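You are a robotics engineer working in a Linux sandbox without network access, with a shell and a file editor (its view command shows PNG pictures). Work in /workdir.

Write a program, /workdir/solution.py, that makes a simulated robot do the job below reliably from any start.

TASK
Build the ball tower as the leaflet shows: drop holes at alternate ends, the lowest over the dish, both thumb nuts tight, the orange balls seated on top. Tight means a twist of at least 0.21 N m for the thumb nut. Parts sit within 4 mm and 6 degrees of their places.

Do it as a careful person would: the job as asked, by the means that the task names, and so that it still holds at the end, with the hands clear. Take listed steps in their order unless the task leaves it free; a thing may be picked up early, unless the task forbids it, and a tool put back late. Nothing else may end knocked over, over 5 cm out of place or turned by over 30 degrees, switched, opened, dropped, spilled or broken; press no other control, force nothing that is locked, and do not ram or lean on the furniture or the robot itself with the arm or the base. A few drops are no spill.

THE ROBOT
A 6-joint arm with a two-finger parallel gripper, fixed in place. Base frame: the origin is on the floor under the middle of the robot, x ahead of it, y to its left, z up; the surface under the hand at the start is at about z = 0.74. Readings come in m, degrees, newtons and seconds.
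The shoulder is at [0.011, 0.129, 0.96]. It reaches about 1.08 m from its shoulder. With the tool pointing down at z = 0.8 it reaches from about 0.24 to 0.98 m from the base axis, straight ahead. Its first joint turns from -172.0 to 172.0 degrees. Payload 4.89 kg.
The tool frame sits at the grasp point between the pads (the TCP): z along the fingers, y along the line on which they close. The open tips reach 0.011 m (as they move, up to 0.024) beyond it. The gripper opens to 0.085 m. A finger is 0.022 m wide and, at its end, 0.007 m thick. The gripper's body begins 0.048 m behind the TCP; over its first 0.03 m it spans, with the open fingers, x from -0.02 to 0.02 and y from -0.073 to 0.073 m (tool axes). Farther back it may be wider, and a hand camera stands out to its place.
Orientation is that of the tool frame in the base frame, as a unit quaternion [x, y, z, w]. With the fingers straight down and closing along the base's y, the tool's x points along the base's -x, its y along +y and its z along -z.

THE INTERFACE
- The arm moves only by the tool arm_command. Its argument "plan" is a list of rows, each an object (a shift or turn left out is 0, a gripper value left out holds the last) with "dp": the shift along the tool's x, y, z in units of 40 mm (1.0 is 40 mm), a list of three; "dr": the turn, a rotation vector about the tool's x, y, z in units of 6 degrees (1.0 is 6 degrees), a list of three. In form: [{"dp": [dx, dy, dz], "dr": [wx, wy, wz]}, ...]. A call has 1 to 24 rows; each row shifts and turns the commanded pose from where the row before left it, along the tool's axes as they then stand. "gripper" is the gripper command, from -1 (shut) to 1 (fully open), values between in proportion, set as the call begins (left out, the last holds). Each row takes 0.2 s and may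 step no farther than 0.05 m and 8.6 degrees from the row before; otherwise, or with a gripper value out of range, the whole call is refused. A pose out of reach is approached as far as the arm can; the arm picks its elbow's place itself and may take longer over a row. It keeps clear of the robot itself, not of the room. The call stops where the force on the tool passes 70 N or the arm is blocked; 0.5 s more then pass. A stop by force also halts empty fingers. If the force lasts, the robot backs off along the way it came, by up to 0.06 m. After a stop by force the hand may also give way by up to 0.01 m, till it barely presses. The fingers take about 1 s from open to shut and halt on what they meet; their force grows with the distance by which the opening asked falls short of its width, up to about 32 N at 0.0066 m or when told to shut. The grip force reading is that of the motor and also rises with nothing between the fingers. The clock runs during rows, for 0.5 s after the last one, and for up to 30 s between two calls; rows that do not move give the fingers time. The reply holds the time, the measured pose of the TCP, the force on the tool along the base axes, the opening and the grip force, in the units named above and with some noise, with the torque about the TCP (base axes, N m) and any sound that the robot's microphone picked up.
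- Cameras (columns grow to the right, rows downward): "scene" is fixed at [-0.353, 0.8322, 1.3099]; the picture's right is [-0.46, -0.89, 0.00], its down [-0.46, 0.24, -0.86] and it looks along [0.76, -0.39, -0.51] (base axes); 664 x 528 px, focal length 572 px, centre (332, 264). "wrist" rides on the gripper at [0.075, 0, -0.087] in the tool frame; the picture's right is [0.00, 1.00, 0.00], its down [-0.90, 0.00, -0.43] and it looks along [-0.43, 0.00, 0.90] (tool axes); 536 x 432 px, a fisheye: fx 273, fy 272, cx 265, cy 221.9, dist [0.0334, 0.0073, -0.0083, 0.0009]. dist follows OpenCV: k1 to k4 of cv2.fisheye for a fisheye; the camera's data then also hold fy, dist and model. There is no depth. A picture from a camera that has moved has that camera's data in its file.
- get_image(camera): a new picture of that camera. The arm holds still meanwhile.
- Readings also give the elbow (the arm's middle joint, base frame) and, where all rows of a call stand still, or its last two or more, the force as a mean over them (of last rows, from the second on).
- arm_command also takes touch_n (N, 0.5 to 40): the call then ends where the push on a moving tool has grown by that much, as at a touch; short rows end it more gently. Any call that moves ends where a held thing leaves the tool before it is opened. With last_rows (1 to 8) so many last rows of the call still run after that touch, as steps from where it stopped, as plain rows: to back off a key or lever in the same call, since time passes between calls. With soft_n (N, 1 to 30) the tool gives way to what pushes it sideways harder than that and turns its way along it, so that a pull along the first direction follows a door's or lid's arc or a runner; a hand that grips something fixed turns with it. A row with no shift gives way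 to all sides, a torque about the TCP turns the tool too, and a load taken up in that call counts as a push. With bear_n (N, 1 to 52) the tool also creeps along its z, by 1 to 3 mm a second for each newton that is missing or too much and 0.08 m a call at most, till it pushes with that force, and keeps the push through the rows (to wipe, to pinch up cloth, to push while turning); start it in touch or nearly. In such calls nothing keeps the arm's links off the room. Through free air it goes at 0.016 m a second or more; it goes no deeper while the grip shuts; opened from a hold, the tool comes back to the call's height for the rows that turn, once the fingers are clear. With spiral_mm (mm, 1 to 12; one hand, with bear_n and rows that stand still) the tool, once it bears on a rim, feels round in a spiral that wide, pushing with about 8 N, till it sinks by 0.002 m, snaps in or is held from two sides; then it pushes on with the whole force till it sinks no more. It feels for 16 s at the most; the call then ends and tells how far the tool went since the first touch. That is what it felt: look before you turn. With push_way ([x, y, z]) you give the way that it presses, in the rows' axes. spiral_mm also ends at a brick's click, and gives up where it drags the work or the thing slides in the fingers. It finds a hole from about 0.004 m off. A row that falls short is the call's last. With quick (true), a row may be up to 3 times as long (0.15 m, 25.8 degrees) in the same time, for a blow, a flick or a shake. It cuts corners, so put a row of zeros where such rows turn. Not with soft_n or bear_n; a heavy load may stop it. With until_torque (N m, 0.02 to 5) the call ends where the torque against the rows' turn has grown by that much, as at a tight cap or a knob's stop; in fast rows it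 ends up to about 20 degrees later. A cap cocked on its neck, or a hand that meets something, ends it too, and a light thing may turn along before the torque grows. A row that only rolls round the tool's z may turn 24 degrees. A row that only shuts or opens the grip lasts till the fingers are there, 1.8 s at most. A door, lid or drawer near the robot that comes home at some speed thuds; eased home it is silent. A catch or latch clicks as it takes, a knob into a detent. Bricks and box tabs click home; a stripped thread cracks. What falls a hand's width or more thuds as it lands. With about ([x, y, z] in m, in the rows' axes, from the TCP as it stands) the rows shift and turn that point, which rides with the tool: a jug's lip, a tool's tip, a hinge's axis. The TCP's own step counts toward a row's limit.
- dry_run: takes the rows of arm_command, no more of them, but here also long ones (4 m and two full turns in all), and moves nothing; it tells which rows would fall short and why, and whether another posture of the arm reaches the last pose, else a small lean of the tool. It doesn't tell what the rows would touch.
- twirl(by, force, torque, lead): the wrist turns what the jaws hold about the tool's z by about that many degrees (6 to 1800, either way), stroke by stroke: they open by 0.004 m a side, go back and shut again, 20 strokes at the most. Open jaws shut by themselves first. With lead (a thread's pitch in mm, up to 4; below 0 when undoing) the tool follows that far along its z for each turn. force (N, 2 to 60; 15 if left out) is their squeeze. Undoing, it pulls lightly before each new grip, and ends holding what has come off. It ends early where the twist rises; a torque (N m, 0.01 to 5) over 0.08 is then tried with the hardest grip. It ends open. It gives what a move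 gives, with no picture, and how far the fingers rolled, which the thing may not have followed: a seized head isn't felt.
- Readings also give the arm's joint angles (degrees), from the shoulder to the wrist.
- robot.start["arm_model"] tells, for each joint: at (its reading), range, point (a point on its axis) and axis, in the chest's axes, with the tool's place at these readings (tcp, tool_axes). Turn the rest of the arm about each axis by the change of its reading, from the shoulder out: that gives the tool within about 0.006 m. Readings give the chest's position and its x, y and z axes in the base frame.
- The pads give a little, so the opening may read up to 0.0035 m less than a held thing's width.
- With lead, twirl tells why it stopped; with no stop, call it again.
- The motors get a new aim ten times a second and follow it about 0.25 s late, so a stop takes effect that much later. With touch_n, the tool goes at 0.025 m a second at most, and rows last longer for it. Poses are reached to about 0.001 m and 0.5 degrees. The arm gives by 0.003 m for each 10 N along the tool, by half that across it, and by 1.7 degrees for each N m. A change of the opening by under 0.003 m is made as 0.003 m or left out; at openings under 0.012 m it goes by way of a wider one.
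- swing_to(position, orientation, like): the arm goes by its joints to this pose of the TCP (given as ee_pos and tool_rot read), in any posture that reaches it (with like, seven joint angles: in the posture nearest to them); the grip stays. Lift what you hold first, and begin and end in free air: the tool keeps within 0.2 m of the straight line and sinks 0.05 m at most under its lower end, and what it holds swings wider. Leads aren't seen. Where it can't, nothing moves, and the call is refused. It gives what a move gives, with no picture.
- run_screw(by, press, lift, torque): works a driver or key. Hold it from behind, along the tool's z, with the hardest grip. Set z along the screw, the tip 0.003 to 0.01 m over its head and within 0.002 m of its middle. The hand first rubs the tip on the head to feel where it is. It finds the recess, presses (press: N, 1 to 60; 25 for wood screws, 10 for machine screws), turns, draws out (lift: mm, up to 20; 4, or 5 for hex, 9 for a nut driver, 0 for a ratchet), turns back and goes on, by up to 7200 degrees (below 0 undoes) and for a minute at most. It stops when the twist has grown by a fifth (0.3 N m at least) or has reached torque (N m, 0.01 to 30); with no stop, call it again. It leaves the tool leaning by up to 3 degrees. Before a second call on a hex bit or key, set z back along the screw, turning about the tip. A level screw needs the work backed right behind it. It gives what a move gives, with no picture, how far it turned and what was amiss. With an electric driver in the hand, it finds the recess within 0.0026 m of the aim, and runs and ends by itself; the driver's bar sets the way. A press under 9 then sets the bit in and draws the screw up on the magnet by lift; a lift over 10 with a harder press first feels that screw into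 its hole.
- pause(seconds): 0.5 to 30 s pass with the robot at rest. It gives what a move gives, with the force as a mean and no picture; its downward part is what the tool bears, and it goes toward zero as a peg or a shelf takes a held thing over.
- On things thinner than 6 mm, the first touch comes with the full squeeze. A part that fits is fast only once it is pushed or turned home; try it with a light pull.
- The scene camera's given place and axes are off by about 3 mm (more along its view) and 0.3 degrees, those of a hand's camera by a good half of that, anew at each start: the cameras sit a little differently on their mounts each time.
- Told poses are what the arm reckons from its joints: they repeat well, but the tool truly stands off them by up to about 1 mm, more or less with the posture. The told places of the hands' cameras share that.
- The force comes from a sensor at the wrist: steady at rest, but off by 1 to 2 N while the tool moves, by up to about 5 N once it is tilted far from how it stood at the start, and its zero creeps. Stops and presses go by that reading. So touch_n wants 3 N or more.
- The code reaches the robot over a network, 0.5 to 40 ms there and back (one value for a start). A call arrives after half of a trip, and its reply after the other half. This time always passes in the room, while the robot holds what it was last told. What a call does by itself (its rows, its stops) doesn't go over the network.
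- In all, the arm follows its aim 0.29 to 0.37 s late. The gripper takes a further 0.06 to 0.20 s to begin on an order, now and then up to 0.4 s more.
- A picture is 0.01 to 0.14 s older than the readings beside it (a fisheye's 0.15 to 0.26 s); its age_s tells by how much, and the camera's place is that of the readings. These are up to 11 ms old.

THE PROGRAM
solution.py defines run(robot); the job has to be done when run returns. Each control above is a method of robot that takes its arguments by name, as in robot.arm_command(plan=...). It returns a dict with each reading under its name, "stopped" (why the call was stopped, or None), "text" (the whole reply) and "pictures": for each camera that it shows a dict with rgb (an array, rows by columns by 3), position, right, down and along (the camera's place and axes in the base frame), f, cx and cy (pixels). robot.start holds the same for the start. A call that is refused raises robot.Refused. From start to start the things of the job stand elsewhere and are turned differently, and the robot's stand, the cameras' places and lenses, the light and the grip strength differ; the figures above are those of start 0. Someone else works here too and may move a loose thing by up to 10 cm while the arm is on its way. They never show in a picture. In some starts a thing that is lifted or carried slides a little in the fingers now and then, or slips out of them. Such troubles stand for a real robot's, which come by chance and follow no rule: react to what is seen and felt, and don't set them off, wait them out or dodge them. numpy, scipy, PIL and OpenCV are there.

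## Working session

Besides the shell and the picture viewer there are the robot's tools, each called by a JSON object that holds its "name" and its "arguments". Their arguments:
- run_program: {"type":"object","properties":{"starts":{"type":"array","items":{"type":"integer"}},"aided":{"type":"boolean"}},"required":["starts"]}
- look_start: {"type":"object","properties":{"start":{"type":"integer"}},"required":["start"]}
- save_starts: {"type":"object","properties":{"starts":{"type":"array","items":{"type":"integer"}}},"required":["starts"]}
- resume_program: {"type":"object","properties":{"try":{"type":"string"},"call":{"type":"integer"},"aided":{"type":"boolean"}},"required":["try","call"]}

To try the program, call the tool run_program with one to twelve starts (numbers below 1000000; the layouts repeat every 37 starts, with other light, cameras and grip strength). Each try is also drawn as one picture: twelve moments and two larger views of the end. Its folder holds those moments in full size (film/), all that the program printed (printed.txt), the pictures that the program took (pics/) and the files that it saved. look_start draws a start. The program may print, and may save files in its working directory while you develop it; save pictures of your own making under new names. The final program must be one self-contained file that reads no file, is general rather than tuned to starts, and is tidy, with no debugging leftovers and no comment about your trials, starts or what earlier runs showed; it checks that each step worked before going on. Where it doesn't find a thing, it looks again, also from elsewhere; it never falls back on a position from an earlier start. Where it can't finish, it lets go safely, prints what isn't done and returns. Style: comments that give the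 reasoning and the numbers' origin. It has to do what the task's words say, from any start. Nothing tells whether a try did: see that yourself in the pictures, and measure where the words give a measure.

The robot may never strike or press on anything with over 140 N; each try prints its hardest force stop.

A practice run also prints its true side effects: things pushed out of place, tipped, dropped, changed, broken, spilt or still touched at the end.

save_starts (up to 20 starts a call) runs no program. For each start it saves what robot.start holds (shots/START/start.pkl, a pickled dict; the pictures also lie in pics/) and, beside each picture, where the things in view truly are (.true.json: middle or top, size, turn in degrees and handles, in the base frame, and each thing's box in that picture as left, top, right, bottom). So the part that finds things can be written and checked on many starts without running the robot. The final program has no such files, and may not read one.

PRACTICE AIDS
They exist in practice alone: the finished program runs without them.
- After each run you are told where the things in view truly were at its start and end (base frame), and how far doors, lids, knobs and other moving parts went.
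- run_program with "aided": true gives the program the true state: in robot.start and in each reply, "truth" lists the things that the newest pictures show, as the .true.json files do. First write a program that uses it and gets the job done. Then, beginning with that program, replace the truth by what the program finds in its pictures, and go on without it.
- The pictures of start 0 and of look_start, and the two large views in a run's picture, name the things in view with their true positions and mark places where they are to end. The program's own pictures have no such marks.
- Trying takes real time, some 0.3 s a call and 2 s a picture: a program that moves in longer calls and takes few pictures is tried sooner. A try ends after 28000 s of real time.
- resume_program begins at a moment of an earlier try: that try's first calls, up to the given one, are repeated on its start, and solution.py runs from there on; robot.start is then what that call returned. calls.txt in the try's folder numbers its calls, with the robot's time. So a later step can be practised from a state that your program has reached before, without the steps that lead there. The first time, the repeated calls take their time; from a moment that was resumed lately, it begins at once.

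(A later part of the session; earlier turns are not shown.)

{"name": "run_program", "arguments": {"starts": [12,16,9], "aided": true}}

```text
start 12: the program ran to its end; ended at 1505 s after 567 calls; force stops 0; side effects: none; picture: runs/033_start12/film.png
truly, at the start (base frame, m): tower base middle [0.77, 0.37, 0.851], turned -131.0 degrees; catch dish middle [0.473, 0.706, 0.748], turned 46.0 degrees; metal spacer middle [0.416, 0.748, 0.752], turned 100.0 degrees; metal spacer middle [0.235, 0.535, 0.752], turned -13.0 degrees; red tower ramp middle [0.792, 0.043, 0.747], turned 79.0 degrees; metal spacer middle [0.388, 0.294, 0.752], turned -163.0 degrees; metal spacer middle [0.331, 0.327, 0.752], turned 115.0 degrees; yellow tower ramp middle [0.94, 0.221, 0.747], turned -47.0 degrees; metal spacer middle [0.25, 0.591, 0.752], turned 3.0 degrees; metal spacer middle [0.359, 0.405, 0.752], turned -5.0 degrees; green tower ramp middle [0.644, 0.232, 0.747], turned -46.0 degrees; metal spacer middle [0.383, 0.624, 0.76], turned -21.0 degrees; metal spacer middle [0.552, 0.355, 0.752], turned -104.0 degrees; blue tower ramp middle [0.884, 0.193, 0.747], turned 137.0 degrees; top bar middle [1.007, 0.304, 0.754], turned -70.0 degrees; orange ball middle [0.356, 0.537, 0.755], turned 135.0 degrees
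truly, at the end (base frame, m): tower base middle [0.734, 0.363, 0.851], turned -133.0 degrees; catch dish middle [0.688, 0.313, 0.769], turned -1.0 degrees; metal spacer middle [0.66, 0.284, 0.89], turned -4.0 degrees; metal spacer middle [0.661, 0.284, 0.812], turned -62.0 degrees; red tower ramp middle [0.734, 0.364, 0.792], turned -133.0 degrees; metal spacer middle [0.66, 0.285, 0.773], turned -136.0 degrees; metal spacer middle [0.807, 0.443, 0.773], turned 100.0 degrees; yellow tower ramp middle [0.733, 0.363, 0.831], turned 47.0 degrees; metal spacer middle [0.66, 0.284, 0.851], turned -78.0 degrees; metal spacer middle [0.807, 0.443, 0.811], turned -47.0 degrees; green tower ramp middle [0.734, 0.364, 0.87], turned -133.0 degrees; metal spacer middle [0.808, 0.443, 0.889], turned -54.0 degrees; metal spacer middle [0.807, 0.443, 0.85], turned -94.0 degrees; blue tower ramp middle [0.734, 0.364, 0.909], turned 47.0 degrees; top bar middle [0.734, 0.364, 0.93], turned -133.0 degrees; orange ball middle [0.776, 0.409, 0.951], turned 134.0 degrees
                                                                                                                                                                                                                                                                                                                                                                                                                                                                                                                                                                                                                                                                                                                                                                                                                                                                                                                                                                                                                                                                                                                                                                                                                                                                                                                                                                                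                                                                                                                                                                                                                                                                                                                                                                                                                                                                                                                                                                                                                                                                                                                                                                                                                                                                                                                                                                                                                                                                                                                                                                                                       
DONE cpu 23

start 16: the program ran to its end; ended at 938 s after 466 calls; force stops 0; side effects: none; picture: runs/033_start16/film.png
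truly, at the start (base frame, m): tower base middle [0.665, 0.513, 0.851], turned -132.0 degrees; catch dish middle [0.505, 0.833, 0.748], turned 20.0 degrees; metal spacer middle [0.556, 0.75, 0.752], turned 43.0 degrees; metal spacer middle [0.514, 0.461, 0.752], turned 136.0 degrees; red tower ramp middle [0.809, 0.297, 0.747], turned -35.0 degrees; metal spacer middle [0.304, 0.82, 0.752], turned 172.0 degrees; metal spacer middle [0.529, 0.531, 0.752], turned 51.0 degrees; yellow tower ramp middle [0.901, 0.406, 0.747], turned -45.0 degrees; metal spacer middle [0.442, 0.785, 0.748], turned -36.0 degrees; metal spacer middle [0.608, 0.597, 0.752], turned -47.0 degrees; green tower ramp middle [0.602, 0.179, 0.747], turned -25.0 degrees; metal spacer middle [0.648, 0.681, 0.752], turned 86.0 degrees; metal spacer middle [0.461, 0.398, 0.752], turned -114.0 degrees; blue tower ramp middle [0.916, 0.624, 0.747], turned 154.0 degrees; top bar middle [0.943, 0.453, 0.754], turned -51.0 degrees; orange ball middle [0.281, 0.566, 0.749], turned -18.0 degrees
truly, at the end (base frame, m): tower base middle [0.636, 0.489, 0.851], turned -134.0 degrees; catch dish middle [0.589, 0.44, 0.769], turned 95.0 degrees; metal spacer middle [0.562, 0.411, 0.851], turned 26.0 degrees; metal spacer middle [0.562, 0.411, 0.773], turned 169.0 degrees; red tower ramp middle [0.635, 0.489, 0.792], turned -133.0 degrees; yellow tower ramp middle [0.637, 0.489, 0.831], turned 47.0 degrees; metal spacer middle [0.442, 0.785, 0.748], turned -36.0 degrees; metal spacer middle [0.562, 0.41, 0.812], turned -68.0 degrees; green tower ramp middle [0.637, 0.489, 0.87], turned -133.0 degrees; metal spacer middle [0.71, 0.567, 0.773], turned -138.0 degrees; blue tower ramp middle [0.916, 0.624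, 0.747], turned 154.0 degrees; top bar middle [0.943, 0.453, 0.754], turned -51.0 degrees; orange ball middle [0.281, 0.566, 0.749], turned -18.0 degrees; orange ball middle [0.271, 0.652, 0.749], turned -122.0 degrees; ball hopper middle [0.172, 0.764, 0.754], turned 129.0 degrees; thumb nut middle [0.545, 0.704, 0.747], turned 54.0 degrees
                                                                                                                                                                                                                                                                                                                                                                                                                                                                                                                                                                                                                                                                                                                                                                                                                                                                                                                                                                                                                                                                                                                                                                                                                                                                                                                                                                                                                                                                                                                                                                                                                                                                                                                                                                                                                                                                                                                                                                                                                                                                                                                                       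                                                                                                                                                                                                                                                                                                                                                                                                             
FAILED the spacer could not be built in cpu 26

start 9: the program ran to its end; ended at 870 s after 487 calls; force stops 0; side effects: none; picture: runs/033_start9/film.png
truly, at the start (base frame, m): tower base middle [0.575, 0.378, 0.851], turned -141.0 degrees; catch dish middle [0.364, 0.847, 0.748], turned -79.0 degrees; metal spacer middle [0.516, 0.539, 0.752], turned -97.0 degrees; metal spacer middle [0.38, 0.431, 0.752], turned 7.0 degrees; red tower ramp middle [0.949, 0.536, 0.747], turned -51.0 degrees; metal spacer middle [0.479, 0.411, 0.752], turned -128.0 degrees; metal spacer middle [0.199, 0.765, 0.752], turned 177.0 degrees; yellow tower ramp middle [0.821, 0.302, 0.747], turned -54.0 degrees; metal spacer middle [0.284, 0.555, 0.748], turned -45.0 degrees; metal spacer middle [0.505, 0.486, 0.752], turned -51.0 degrees; green tower ramp middle [0.685, 0.117, 0.747], turned -149.0 degrees; metal spacer middle [0.256, 0.542, 0.752], turned -135.0 degrees; metal spacer middle [0.444, 0.488, 0.752], turned 81.0 degrees; blue tower ramp middle [0.606, 0.253, 0.747], turned -139.0 degrees; top bar middle [0.893, 0.444, 0.754], turned -47.0 degrees; orange ball middle [0.172, 0.656, 0.749], turned 10.0 degrees
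truly, at the end (base frame, m): tower base middle [0.595, 0.4, 0.851], turned -147.0 degrees; catch dish middle [0.538, 0.364, 0.769], turned -67.0 degrees; metal spacer middle [0.516, 0.539, 0.752], turned -97.0 degrees; metal spacer middle [0.686, 0.459, 0.773], turned 12.0 degrees; red tower ramp middle [0.581, 0.38, 0.782], turned -138.0 degrees; metal spacer middle [0.479, 0.411, 0.752], turned -128.0 degrees; metal spacer middle [0.199, 0.765, 0.752], turned 177.0 degrees; yellow tower ramp middle [0.821, 0.302, 0.747], turned -54.0 degrees; metal spacer middle [0.284, 0.555, 0.748], turned -45.0 degrees; metal spacer middle [0.505, 0.486, 0.752], turned -51.0 degrees; green tower ramp middle [0.685, 0.117, 0.747], turned -149.0 degrees; metal spacer middle [0.505, 0.342, 0.773], turned 177.0 degrees; metal spacer middle [0.444, 0.488, 0.752], turned 81.0 degrees; blue tower ramp middle [0.606, 0.253, 0.747], turned -139.0 degrees; top bar middle [0.893, 0.444, 0.754], turned -47.0 degrees; orange ball middle [0.172, 0.656, 0.749], turned 10.0 degrees
                                                                                                                                                                                                                                                                                                                                                                                                                                                                                                                                                                                                                                                                                                                                                                                                                                                                                                                                                                                                                                                                                                                                                                                                                                                                                                                                                                           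                                                                                                                                                                                                                                                                                                                                                                                                                                                                                                                                                                                                                                                                                                                                                                                                                                                                                                                                                                                                                                                                                                                                                                                     
FAILED no red is to be seen cpu 22
```

```bash
cd /workdir
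cat > log.sh <<'E'
#!/bin/bash
# compact log of a run folder
python3 - "$@" <<'P'
import sys,re,glob
t=open(glob.glob('/workdir/runs/%s*/printed.txt'%sys.argv[1])[0]).read()
t=re.sub(r'[ \t]+',' ',t); t=re.sub(r'\[ ','[',t); t=re.sub(r' \]',']',t); t=re.sub(r'\n ?(down|twirl|SEATED)',r' \1',t); t=t.replace(' True','').replace('False','STOP')
t=re.sub(r'(-?\d+\.\d)\d(?=[ \]])',lambda m:m.group(0) if 0<=float(m.group(0))<1 and 0 else m.group(0),t)
t=re.sub(r'\[([^\[\]a-z]*)\]',lambda m:'['+' '.join('%.1f'%float(x) if not re.fullmatch(r'-?\d+\.',x) else x[:-1] for x in m.group(1).split()).replace('-0.0','0').replace('0.0','0')+']' if 'SEATED' not in t[max(0,m.start()-16):m.start()] and ',' not in m.group(1) else m.group(0),t)
L=[l for l in t.split('\n') if l.strip()]
a,b=(int(sys.argv[2]) if len(sys.argv)>2 else 0),(int(sys.argv[3]) if len(sys.argv)>3 else None)
for i,l in list(enumerate(L))[a:b]: print(i,l[:900])
P
E
chmod +x log.sh; ./log.sh 033_start9; echo; ./log.sh 033_start16 -16
```

```text
0 survey [2.0 -1.4 -3.3 0 0 -0.1] lea91 boa92 yel94 blu91 gre88 red84 bar94 fun71 dis83 nut91 nut85 bal91 bal89 spa91 spa91 spa90 spa89 spa89 spa89 spa87 spaL92 | t56 c36 v16
1 take dish [12 0] 0.55 [1.0 -0.6] gap 47.2 20.8 held 0.76 [-0.9 0.5 1.4] [-0.2 1.0 0] held 0.72 [-0.1 0 0.1] [-0.1 -0.2 -0] sight 0.77 [-0.8 1.5] rest -1.05 | t104 c52 v19
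2  SEATED dish [0.72 1.33] | t110 c55 v20
3 take spacer [0 0] 0.61 [-0.1 0.2] gap 17.6 26.8 held 0.59 [-0.4 0.5 -0.2] [0 -2.0 0] held 0.54 [0.2 0.1 -0.3] [0.1 0.1 0] sight 0.76 [0.9 -1.2] settle 2 [0.1 -0.3] 0.0  down 27.41 [-0.9 -0.3 -0.2]  down -3.19 [-0.3 0 0]  SEATED spacer [0.6 0.58] | t148 c74 v24
4 take spacer [0 0] 0.55 [0.2 -0.1] gap 16.6 20.2 held 0.59 [-0.4 0.5 0] [-0.1 -1.3 -0] held 0.65 [-0.2 0.1 0.1] [0 -0.5 -0] sight 0.78 [-0.1 0.4] settle 0 [0.2 -0.1] -0.0  down 26.79 [-0.9 -0.5 -0.2]  down -2.41 [-0.1 -0.4 -0.7]  SEATED spacer [0.7 0.64] | t183 c91 v28
5 take red [0 28] 0.81 [1.1 -0.8] gap 6.5 26.4 held 0.55 [-0.2 -0.2 -2.3] [-0.9 0.9 -0.4] put 5.07 | t220 c105 v30
6 take red [6 0] 0.33 [1.8 -0.9] 
7 MISHAP the red is not where it was | t227 c109 v31
8 missing {'ramp': 1} found [('red', array([0.34, 0.46, 0.75]), 0.91)] | t262 c128 v38
9 take red [6 0] 0.89 [0.6 0.5] gap 33.8 25.7 held 0.72 [-0.2 0.5 0.1] [0 0.5 0.1] held 0.72 [0 -0.1 0.4] [0 0.5 0.1] held 0.73 [0 0.1 -0.3] [0 -0.1 0] sight 0.83 [-0.4 -0.4] settle 1 [0.1 0] 0.12  down 161.2 [0.1 -0.2 0.5]  down 151.9 [-1.3 -2.3 1.0] STOP  down 151.7 [-0.4 -0.1 0.8] STOP held 0.73 [-0.1 0 0] [-0.1 -3.1 0] level [1.4 -2.5 0]  down 151.32 [-0.4 0 1.2] STOP  down 150.82 [-0.5 -0.2 -0.2] STOP held 0.72 [-0.4 0 0.1] [-0.2 -2.6 0.2] level [1.8 -1.9 0]  down 150.45 [-0.5 0.1 1.4] STOP  down 150.35 [-0.9 -0.8 0.9] STOP held 0.72 [-0.1 -0.1 -0.4] [0.1 -2.3 0] level [1.5 -2.0 0]  down 150.3 [-0.4 0.3 1.0] STOP  down 150.2 [-1.0 -0.2 0.8] STOP held 0.73 [0.2 0.1 -0.4] [0.1 -2.7 0] level [1.4 -2 0]  down 150.51 [-1.0 -0.4 1.4] STOP settle 4 [0.1 0] 0.12  down 166.71 [-0.1 -0.4 0.6] STOP  down 161.51 [0 1.9 0]  down 154.81 [-0.4 -0.1 -0.1] STOP held 0.75 [-0.4 0.1 -0.9] [-0.2 -3.5 0.2
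10 MISHAP the red is not to be seen in its place | t740 c390 v66
11 missing {'ramp': 1} found [] | t766 c406 v73
12  SEATED red [0.25 1.51 0.22 0.4 0.23 0.4 0.22 0.79] | t766 c406 v73
13 missing {'ramp': 1} found [] | t802 c432 v86
14 missing {'ramp': 1} found [] | t867 c486 v113
15 FAILED no red is to be seen | t867 c486 v113
16 FAILED no red is to be seen cpu 22

18 take spacer L [-38 0] 0.010560989 [2 1.3] 
19 MISHAP the spacer is not where it was | t760 c373 v79
20 missing {'spacer': 1} found [('spacer', array([0.44, 0.79, 0.75]), 0.88)] | t794 c392 v86
21 take spacer L [-38 0] -0.077739716 [0.7 0.7] 
22 MISHAP the spacer is not where it was | t804 c396 v87
23 missing {'spacer': 1} found [('spacer', array([0.44, 0.79, 0.75]), 0.91)] | t839 c415 v94
24 take spacer L [-38 0] -0.08501434 [0.6 0.7] 
25 MISHAP the spacer is not where it was | t849 c419 v95
26 missing {'spacer': 1} found [('spacer', array([0.44, 0.79, 0.75]), 0.87)] | t884 c438 v102
27 take spacer L [-38 0] -0.48451042 [0 -0.7] 
28 MISHAP the spacer is not where it was | t894 c442 v103
29 missing {'spacer': 1} found [('spacer', array([0.44, 0.79, 0.75]), 0.92)] | t928 c461 v110
30 take spacer L [-38 0] -0.0625 [-1.4 1.3] 
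31 MISHAP the spacer is not where it was | t938 c465 v111
32 FAILED the spacer could not be built in | t938 c465 v111
33 FAILED the spacer could not be built in cpu 26
```

```bash
cd /workdir; ls; wc -l src/*.py t/*.py
```

```text
__pycache__
bt.py
build.sh
cam.py
log.sh
mock.py
mont.py
off.py
pics
plot.py
runs
shots
solution.py
src
start0
t
tab.py
tab2.py
v
x0.py
    85 src/a_head.py
   244 src/b_arm.py
   412 src/c_vision.py
   214 src/d_find.py
   185 src/e_bench.py
   225 src/f_work.py
   299 src/g_build.py
    48 t/dev.py
    24 t/e1.py
    41 t/e2.py
     9 t/e3.py
     6 t/e4.py
     8 t/e5.py
    14 t/e6.py
    19 t/e7.py
    10 t/e8.py
     9 t/e9.py
    20 t/exp.py
    37 t/survey.py
    10 t/survey2.py
  1919 total
```

```bash
cd /workdir; cat src/a_head.py src/b_arm.py
```

```text
"""Builds the ball tower of the leaflet with one arm and its wrist camera."""
import copy
import itertools

import cv2
import numpy as np
from scipy import ndimage
from scipy.optimize import least_squares
from scipy.spatial.transform import Rotation

# Lengths are in metres and angles in degrees, in the robot's base frame.
# The kit's sizes were measured in rectified close-ups from the wrist camera.
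TABLE = 0.74
# Flat-sided things: length, width and height. The leaflet's are those of its sloping face.
BOXES = {"base": (0.249, 0.079, 0.022), "ramp": (0.240, 0.034, 0.015), "bar": (0.240, 0.036, 0.028),
         "board": (0.190, 0.134, 0.008), "leaflet": (0.420, 0.300, 0.006)}
# Round things: radius and height.
ROUND = {"spacer": (0.009, 0.024), "nut": (0.014, 0.014), "dish": (0.024, 0.016),
         "funnel": (0.0265, 0.025), "ball": (0.0095, 0.019)}
ROD_X, ROD_RADIUS, ROD_TOP = 0.108, 0.004, TABLE + 0.223
PITCH = 1.25                        # of an M8 thread, in mm
THREAD_START = ROD_TOP - 0.011      # a nut slides on till its underside is here
THREAD_END = ROD_TOP - 0.0175       # here the rods grow thicker by a small step
DROP_X = 0.068                      # of the ring on the base, and of a ramp's drop hole
FUNNEL_X, SEATS_X = 0.050, (-0.022, -0.062)
BAR_PLATE, LEAFLET_SLOPE = 0.008, 60.0
# The ramps from the bottom up, as in the leaflet, with their hues.
RAMPS = {"red": 2, "yellow": 46, "green": 130, "blue": 218}

KIT = {"base": 1, "ramp": 4, "bar": 1, "spacer": 8, "nut": 2, "dish": 1, "funnel": 1, "ball": 2}
OPEN = 0.085                        # the fingers' widest opening
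TRAVEL = 1.06                       # TCP height at which a held part clears rods and leaflet
HOVER = 0.06                        # height from which the hand looks at a part before it takes it
# Arcs to take pictures from (radius, azimuths); the second set is for another look.
SWEEPS = [[(0.55, range(-48, 43, 18)), (0.8, range(39, -40, -13))],
          [(0.4, range(-60, 61, 20)), (0.64, range(54, -55, -12)), (0.82, range(-45, 46, 10))]]
# Where else to feel for a rod; its chamfer takes up about 1.3 mm.
SEARCH = np.array([(0, 0), (0, 0), (1, 0), (0, 0), (-1, 0), (0, 1), (0, -1), (1, 1), (-1, -1), (1, -1), (-1, 1)]) @ np.eye(2, 3) * 0.0014

UP = np.array([0.0, 0.0, 1.0])


class Failed(Exception):
    """The job cannot go on; the text says why."""


class Mishap(Failed):
    """Something went wrong that a fresh look and another go may mend."""


def turn(vector):
    """Rotation matrix of a rotation vector in degrees."""
    return Rotation.from_rotvec(vector, degrees=True).as_matrix()


def turn_between(a, b):
    """Rotation vector, in degrees and in a's axes, that takes frame a to frame b."""
    return Rotation.from_matrix(a.T @ b).as_rotvec(degrees=True)


def heading(angle):
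    a = np.radians(angle)
    return np.stack([np.cos(a), np.sin(a), 0 * a], -1)


def bearing(vector):
    return np.degrees(np.arctan2(vector[1], vector[0]))


def wrap(angle):
    return (angle + 180) % 360 - 180


def unit(vector):
    return vector / np.maximum(np.linalg.norm(vector, axis=-1, keepdims=True), 1e-12)


def hand_frame(azimuth, lean=0.0, side=0.0):
    """Tool axes with the fingers down and the camera's side toward azimuth.

    A positive lean tips the hand's body toward the camera's side, about the closing
    line; side tips it about the line across the pads.
    """
    x = heading(azimuth)
    return np.column_stack([x, np.cross(-UP, x), -UP]) @ turn([0, -lean, 0]) @ turn([side, 0, 0])


# --------------------------------------------------------------------------------------
# The arm: kinematics, its bulk, and ways through free air
# --------------------------------------------------------------------------------------

class Kinematics:
    """Closed-form model of the six joints, in the posture that the arm starts in."""

    def __init__(self, start):
        model = start["arm_model"]
        points = np.array(model["point"]) + start["chest position"]
        tcp = np.array(model["tcp"]) + start["chest position"]
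        across = np.array(model["axis"][1])
        tool_z = np.array(model["tool_axes"][2])
        self.origin = points[0]
        # Shoulder, elbow and wrist lie in parallel planes, each offset along "across".
        self.offsets = (points[[1, 3, 5]] - self.origin) @ across
        flat = points - np.outer((points - self.origin) @ across, across)
        self.upper = np.linalg.norm(flat[3] - flat[1])
        self.fore = np.linalg.norm(flat[4] - flat[3])
        self.hand = (tcp - points[5]) @ tool_z
        self.link = np.linalg.norm(tcp - self.hand * tool_z - points[5])
        self.limits = np.array(model["range"])[[0, 1, 3, 4, 5, 6]]
        # Keep off the joints' stops, and off the stretched elbow where the arm tracks badly.
        self.limits += [3, -3]
        self.limits[2, 0] = 8

    def polar(self, point):
        """Distance and bearing of a point from the first joint's axis."""
        offset = np.asarray(point)[:2] - self.origin[:2]
        return np.hypot(*offset), bearing(offset)

    def at(self, radius, azimuth, height):
        return np.append(self.origin[:2], height) + radius * heading(azimuth)

    def joints(self, points, frames):
        """Joint angles for tool poses (n x 3, n x 3 x 3); rows of NaN where out of reach."""
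        points, frames = np.reshape(points, (-1, 3)), np.reshape(frames, (-1, 3, 3))
        x, z = frames[:, :, 0], frames[:, :, 2]
        wrist = points - self.hand * z - self.origin
        with np.errstate(invalid="ignore"):
            yaw = np.arctan2(wrist[:, 1], wrist[:, 0]) - np.arcsin(self.offsets[2] / np.hypot(*wrist.T[:2]))
            radial, across = heading(np.degrees(yaw)), heading(np.degrees(yaw) + 90)
            link = unit(np.cross(z, across))
            end = wrist - self.link * link
            out, up = np.sum(end * radial, 1), end[:, 2]
            elbow = np.arccos((out ** 2 + up ** 2 - self.upper ** 2 - self.fore ** 2) / (2 * self.upper * self.fore))
            shoulder = np.arctan2(out, up) - np.arctan2(self.fore * np.sin(elbow), self.upper + self.fore * np.cos(elbow))
            pitch = shoulder + elbow + np.arctan2(link[:, 2], np.sum(link * radial, 1))
            roll = np.arctan2(np.sum(np.cross(-link, x) * z, 1), -np.sum(link * x, 1))
            q = np.degrees(np.column_stack([yaw, shoulder, elbow, pitch, np.arccos(np.sum(z * across, 1)), roll]))
            q[~np.all((q >= self.limits[:, 0]) & (q <= self.limits[:, 1]), 1)] = np.nan
        return q

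    def chain(self, q):
        """Shoulder, elbow and forearm's end (in the first joint's plane), across, link, TCP, frame."""
        q = np.reshape(q, (-1, 6))
        radial, across = heading(q[:, 0]), heading(q[:, 0] + 90)
        a = np.radians(q)[:, :, None]

        def along(angle):
            return np.sin(angle) * radial + np.cos(angle) * UP

        elbow = self.origin + self.upper * along(a[:, 1])
        end = elbow + self.fore * along(a[:, 1] + a[:, 2])
        link = along(a[:, 1] + a[:, 2] - a[:, 3] + np.pi / 2)
        z = np.cos(a[:, 4]) * across + np.sin(a[:, 4]) * np.cross(across, link)
        x = -np.cos(a[:, 5]) * link - np.sin(a[:, 5]) * np.cross(z, link)
        tcp = end + self.offsets[2] * across + self.link * link + self.hand * z
        return elbow, end, across, link, tcp, np.stack([x, np.cross(z, x), z], -1)

    def pose(self, q):
        return self.chain(q)[-2:]

    def links(self, q):
        """Centres (n x m x 3) and radii of balls that cover the arm down to the flange."""
        elbow, end, across, link, _, _ = self.chain(q)
        shoulder_off, elbow_off, wrist_off = self.offsets
        balls = [(self.origin + t * (elbow - self.origin) + shoulder_off * across, 0.062) for t in np.linspace(0.5, 1, 6)]
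        balls += [(elbow + off * across, 0.066) for off in np.linspace(elbow_off, shoulder_off + 0.03, 4)]
        balls += [(elbow + t * (end - elbow) + elbow_off * across, 0.062) for t in np.linspace(0.1, 1, 10)]
        balls += [(end + off * across, 0.06) for off in (-0.03, 0.04)]
        balls += [(end + off * across, 0.05) for off in (0.085, wrist_off)]
        balls += [(end + wrist_off * across + t * link, 0.05) for t in (-0.025, 0.05, 0.1, 0.12)]
        return np.stack([centre for centre, _ in balls], 1), np.array([radius for _, radius in balls])


def tip_reach(gap):
    """How far the finger tips stand beyond the TCP: they swing on links 57 mm long."""
    return 0.024 - 0.057 + np.sqrt(0.057 ** 2 - (gap / 2 - 0.005) ** 2)


def hand_balls(gap):
    """Balls (x, y, z, radius in the tool frame) that cover the hand at this opening."""
    tip, half = tip_reach(gap), gap / 2
    finger = [(x, half + 0.0035, tip - 0.004, 0.004) for x in (-0.008, -0.003, 0.003, 0.008)]
    finger += [(x, half + 0.0055, tip - 0.013, 0.006) for x in (-0.006, 0.006)]
    finger += [(x, half + 0.008, tip - 0.025, 0.008) for x in (-0.005, 0.005)]
    finger += [(x, half + 0.014, tip - 0.043, 0.014) for x in (-0.005, 0.005)]
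    finger += [(0, half / 2 + 0.035, -0.045, 0.019), (0, 0.052, -0.072, 0.022), (0, 0.02, -0.07, 0.023)]
    body = [(0, 0, z, 0.042) for z in (-0.11, -0.135, -0.16, -0.185, -0.215)] + [(0, 0, -0.242, 0.05)]
    camera = [(0.082, 0, -0.1, 0.028), (0.052, 0, -0.115, 0.018)]
    # Opposite the camera, a box stands out from the body.
    box = [(-0.044, y, z, 0.016) for y in (-0.009, 0.009) for z in (-0.091, -0.105, -0.119)] + [(-0.036, 0, -0.178, 0.011)]
    return np.array(finger + [(x, -y, z, r) for x, y, z, r in finger] + body + camera + box)


class Solid:
    """An obstacle: a box whose outline in its own x-y plane is widened by a radius."""

    def __init__(self, centre, frame, half, radius=0.0):
        self.centre, self.frame = np.asarray(centre, float), frame
        self.half, self.radius = np.asarray(half, float), radius
        self.top = self.centre[2] + np.abs(frame[2]) @ self.half

    def distance(self, points):
        d = np.abs((points - self.centre) @ self.frame) - self.half
        plan = np.linalg.norm(np.maximum(d[..., :2], 0), axis=-1) + np.minimum(d[..., :2].max(-1), 0) - self.radius
        return np.hypot(np.maximum(plan, 0), np.maximum(d[..., 2], 0)) + np.minimum(np.maximum(plan, d[..., 2]), 0)


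def clearance(kin, q, balls, solids):
    """Least distance to the solids, for each row of q, of the hand's balls and of the arm's links."""
    tcp, frames = kin.pose(q)
    hand = tcp[:, None] + np.einsum("nij,mj->nmi", frames, balls[:, :3])
    arm, radii = kin.links(q)
    # Finger tips work right down at the table, so only the bigger balls keep their distance from it.
    hand_gap = np.min(hand[..., 2] - balls[:, 3] - TABLE + 0.05 * (balls[:, 3] < 0.015), 1)
    arm_gap = (arm[..., 2] - radii - TABLE).min(1)
    for solid in solids:
        near = solid.distance(tcp) < (0.16 if solid.top < TABLE + 0.04 else 0.4)
        hand_gap[near] = np.minimum(hand_gap[near], (solid.distance(hand[near]) - balls[:, 3]).min(1))
        if solid.top > TABLE + 0.04:
            arm_gap = np.minimum(arm_gap, (solid.distance(arm) - radii).min(1))
    return hand_gap, arm_gap


def joint_line(a, b, step=1.0):
    """Joint angles evenly from a to b; the wrist joints sweep less room per degree."""
    count = int(np.max(np.abs(b - a) * [1, 1, 1, 0.5, 0.5, 0.25]) / step) + 2
    return a + np.linspace(0, 1, count)[:, None] * (b - a)


def straight_line(p0, frame0, p1, frame1, step=0.008, turn_step=3.0):
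    """Tool poses evenly along a straight line, both ends included."""
    spin = turn_between(frame0, frame1)
    count = int(max(np.linalg.norm(p1 - p0) / step, np.linalg.norm(spin) / turn_step)) + 2
    t = np.linspace(0, 1, count)[:, None]
    return p0 + t * (p1 - p0), frame0 @ turn(t * spin)


def route(kin, start, goal, balls, solids):
    """Joint angles to pass through from start to goal, or None. Long ways go over the top of things."""
    ends, frames = kin.pose([start, goal])
    end_gaps = np.minimum(*clearance(kin, np.array([start, goal]), balls, solids))

    def is_clear(a, b):
        path = joint_line(a, b)
        away = np.linalg.norm(kin.pose(path)[0][:, None] - ends, axis=2)
        # Moving, the arm lags and strays; near the two ends it is slow and may be as close as there.
        wanted = np.minimum(0.02, np.min(np.minimum(end_gaps, 0.012) - 0.004 + 0.08 * away, 1))
        return np.all(np.minimum(*clearance(kin, path, balls, solids)) > wanted)

    if (np.hypot(*(ends[0] - ends[1])[:2]) < 0.05 or ends[:, 2].min() > TRAVEL - 0.06) and is_clear(start, goal):
        return [goal]

    def ways_up(q, point, frame):
        radius, azimuth = kin.polar(point)
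        upright = hand_frame(bearing(np.cross(frame[:, 1], -UP)))
        for back, rise, aside in itertools.product((0, 0.05, 0.1, 0.18, 0.3), (0, 0.06), (0, 8, -8, 16, -16)):
            for axes in (frame, upright):
                above = kin.joints(kin.at(radius - back, azimuth + aside, TRAVEL + rise), turn([0, 0, aside]) @ axes)[0]
                if not np.isnan(above[0]) and is_clear(q, above):
                    yield above

    for count in (1, 12):
        firsts, lasts = (list(itertools.islice(ways_up(*end), count)) for end in zip((start, goal), ends, frames))
        for first, last in itertools.product(firsts, lasts):
            if is_clear(first, last):
                return [first] * int(ends[0, 2] < TRAVEL - 0.06 or not is_clear(start, last)) + [last, goal]
            points, axes = kin.pose((first + last) / 2)
            middle = kin.joints(kin.at(0.55, kin.polar(points[0])[1], TRAVEL + 0.08), axes)[0]
            if not np.isnan(middle[0]) and is_clear(first, middle) and is_clear(middle, last):
                return [first, middle, last, goal]
    return None


class Arm:
    """Moves the tool and keeps the latest readings."""

    def __init__(self, robot):
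        self.robot, self.kin = robot, Kinematics(robot.start)
        self.note(robot.start)

    def note(self, reply):
        self.reply = reply
        self.p = np.array(reply["ee_pos"])
        self.frame = Rotation.from_quat(reply["tool_rot"]).as_matrix()
        self.q = np.array(reply["joint angles"])[[0, 1, 3, 4, 5, 6]]
        self.gap, self.stopped = reply["finger_gap"], reply["stopped"]
        self.force = np.array(reply.get("mean force", reply["contact_force"]))
        self.torque = np.array(reply["torque"])
        return reply

    def follow(self, points, frames, still=0, gap=None, **options):
        """One row to each pose in turn, then rows that stand still. False if a call was stopped."""
        rows, p, frame = [], self.p, self.frame
        for point, goal in zip(points, frames):
            rows.append({"dp": list(frame.T @ (point - p) / 0.04), "dr": list(turn_between(frame, goal) / 6)})
            p, frame = point, goal
        rows += [{"dp": [0, 0, 0]}] * still
        if gap is not None:
            options["gripper"] = float(np.clip(2 * gap / OPEN - 1, -1, 1))
        for chunk in np.array_split(np.arange(len(rows)), (len(rows) + 23) // 24):
            self.note(self.robot.arm_command(plan=[rows[i] for i in chunk], **options))
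            if self.stopped:
                return False
        return True

    def line(self, point, frame=None, step=0.03, **options):
        frame = self.frame if frame is None else frame
        points, frames = straight_line(self.p, self.frame, np.asarray(point, float), frame, step, 6.0)
        return self.follow(points[1:], frames[1:], **options)

    def through(self, path, step=0.042, **options):
        """Along a path of joint angles, easing in and out."""
        points, frames = self.kin.pose(path)
        # The model and the arm's own reckoning differ a little; fade that out along the way.
        points += np.linspace(1, 0, len(path))[:, None] * (self.p - points[0])
        turns = Rotation.from_matrix(frames[:-1].transpose(0, 2, 1) @ frames[1:]).magnitude()
        # Sinking at 0.055 m a second, a hand that met a rod's top would stay under 140 N.
        sinking = -np.diff(points[:, 2]) * (points[1:, 2] < TRAVEL - 0.02)
        cost = np.maximum.reduce([np.linalg.norm(np.diff(points, axis=0), axis=1) / step, np.degrees(turns) / 7.2,
                                  np.abs(np.diff(path, axis=0)).max(1) / 9.0, sinking / 0.011])
        done = np.concatenate([[0], np.cumsum(cost + 1e-9)])
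        speeds = np.ones(int(done[-1]) + 2)
        speeds[[0, -1]] = 0.5
        marks = np.cumsum(speeds) / speeds.sum() * done[-1]
        at = [np.column_stack([np.interp(marks, done, column) for column in table.T]) for table in (points, path)]
        return self.follow(at[0], self.kin.pose(at[1])[1], **options)

    def wait(self, rows=3, **options):
        return self.follow([], [], still=rows, **options)
```

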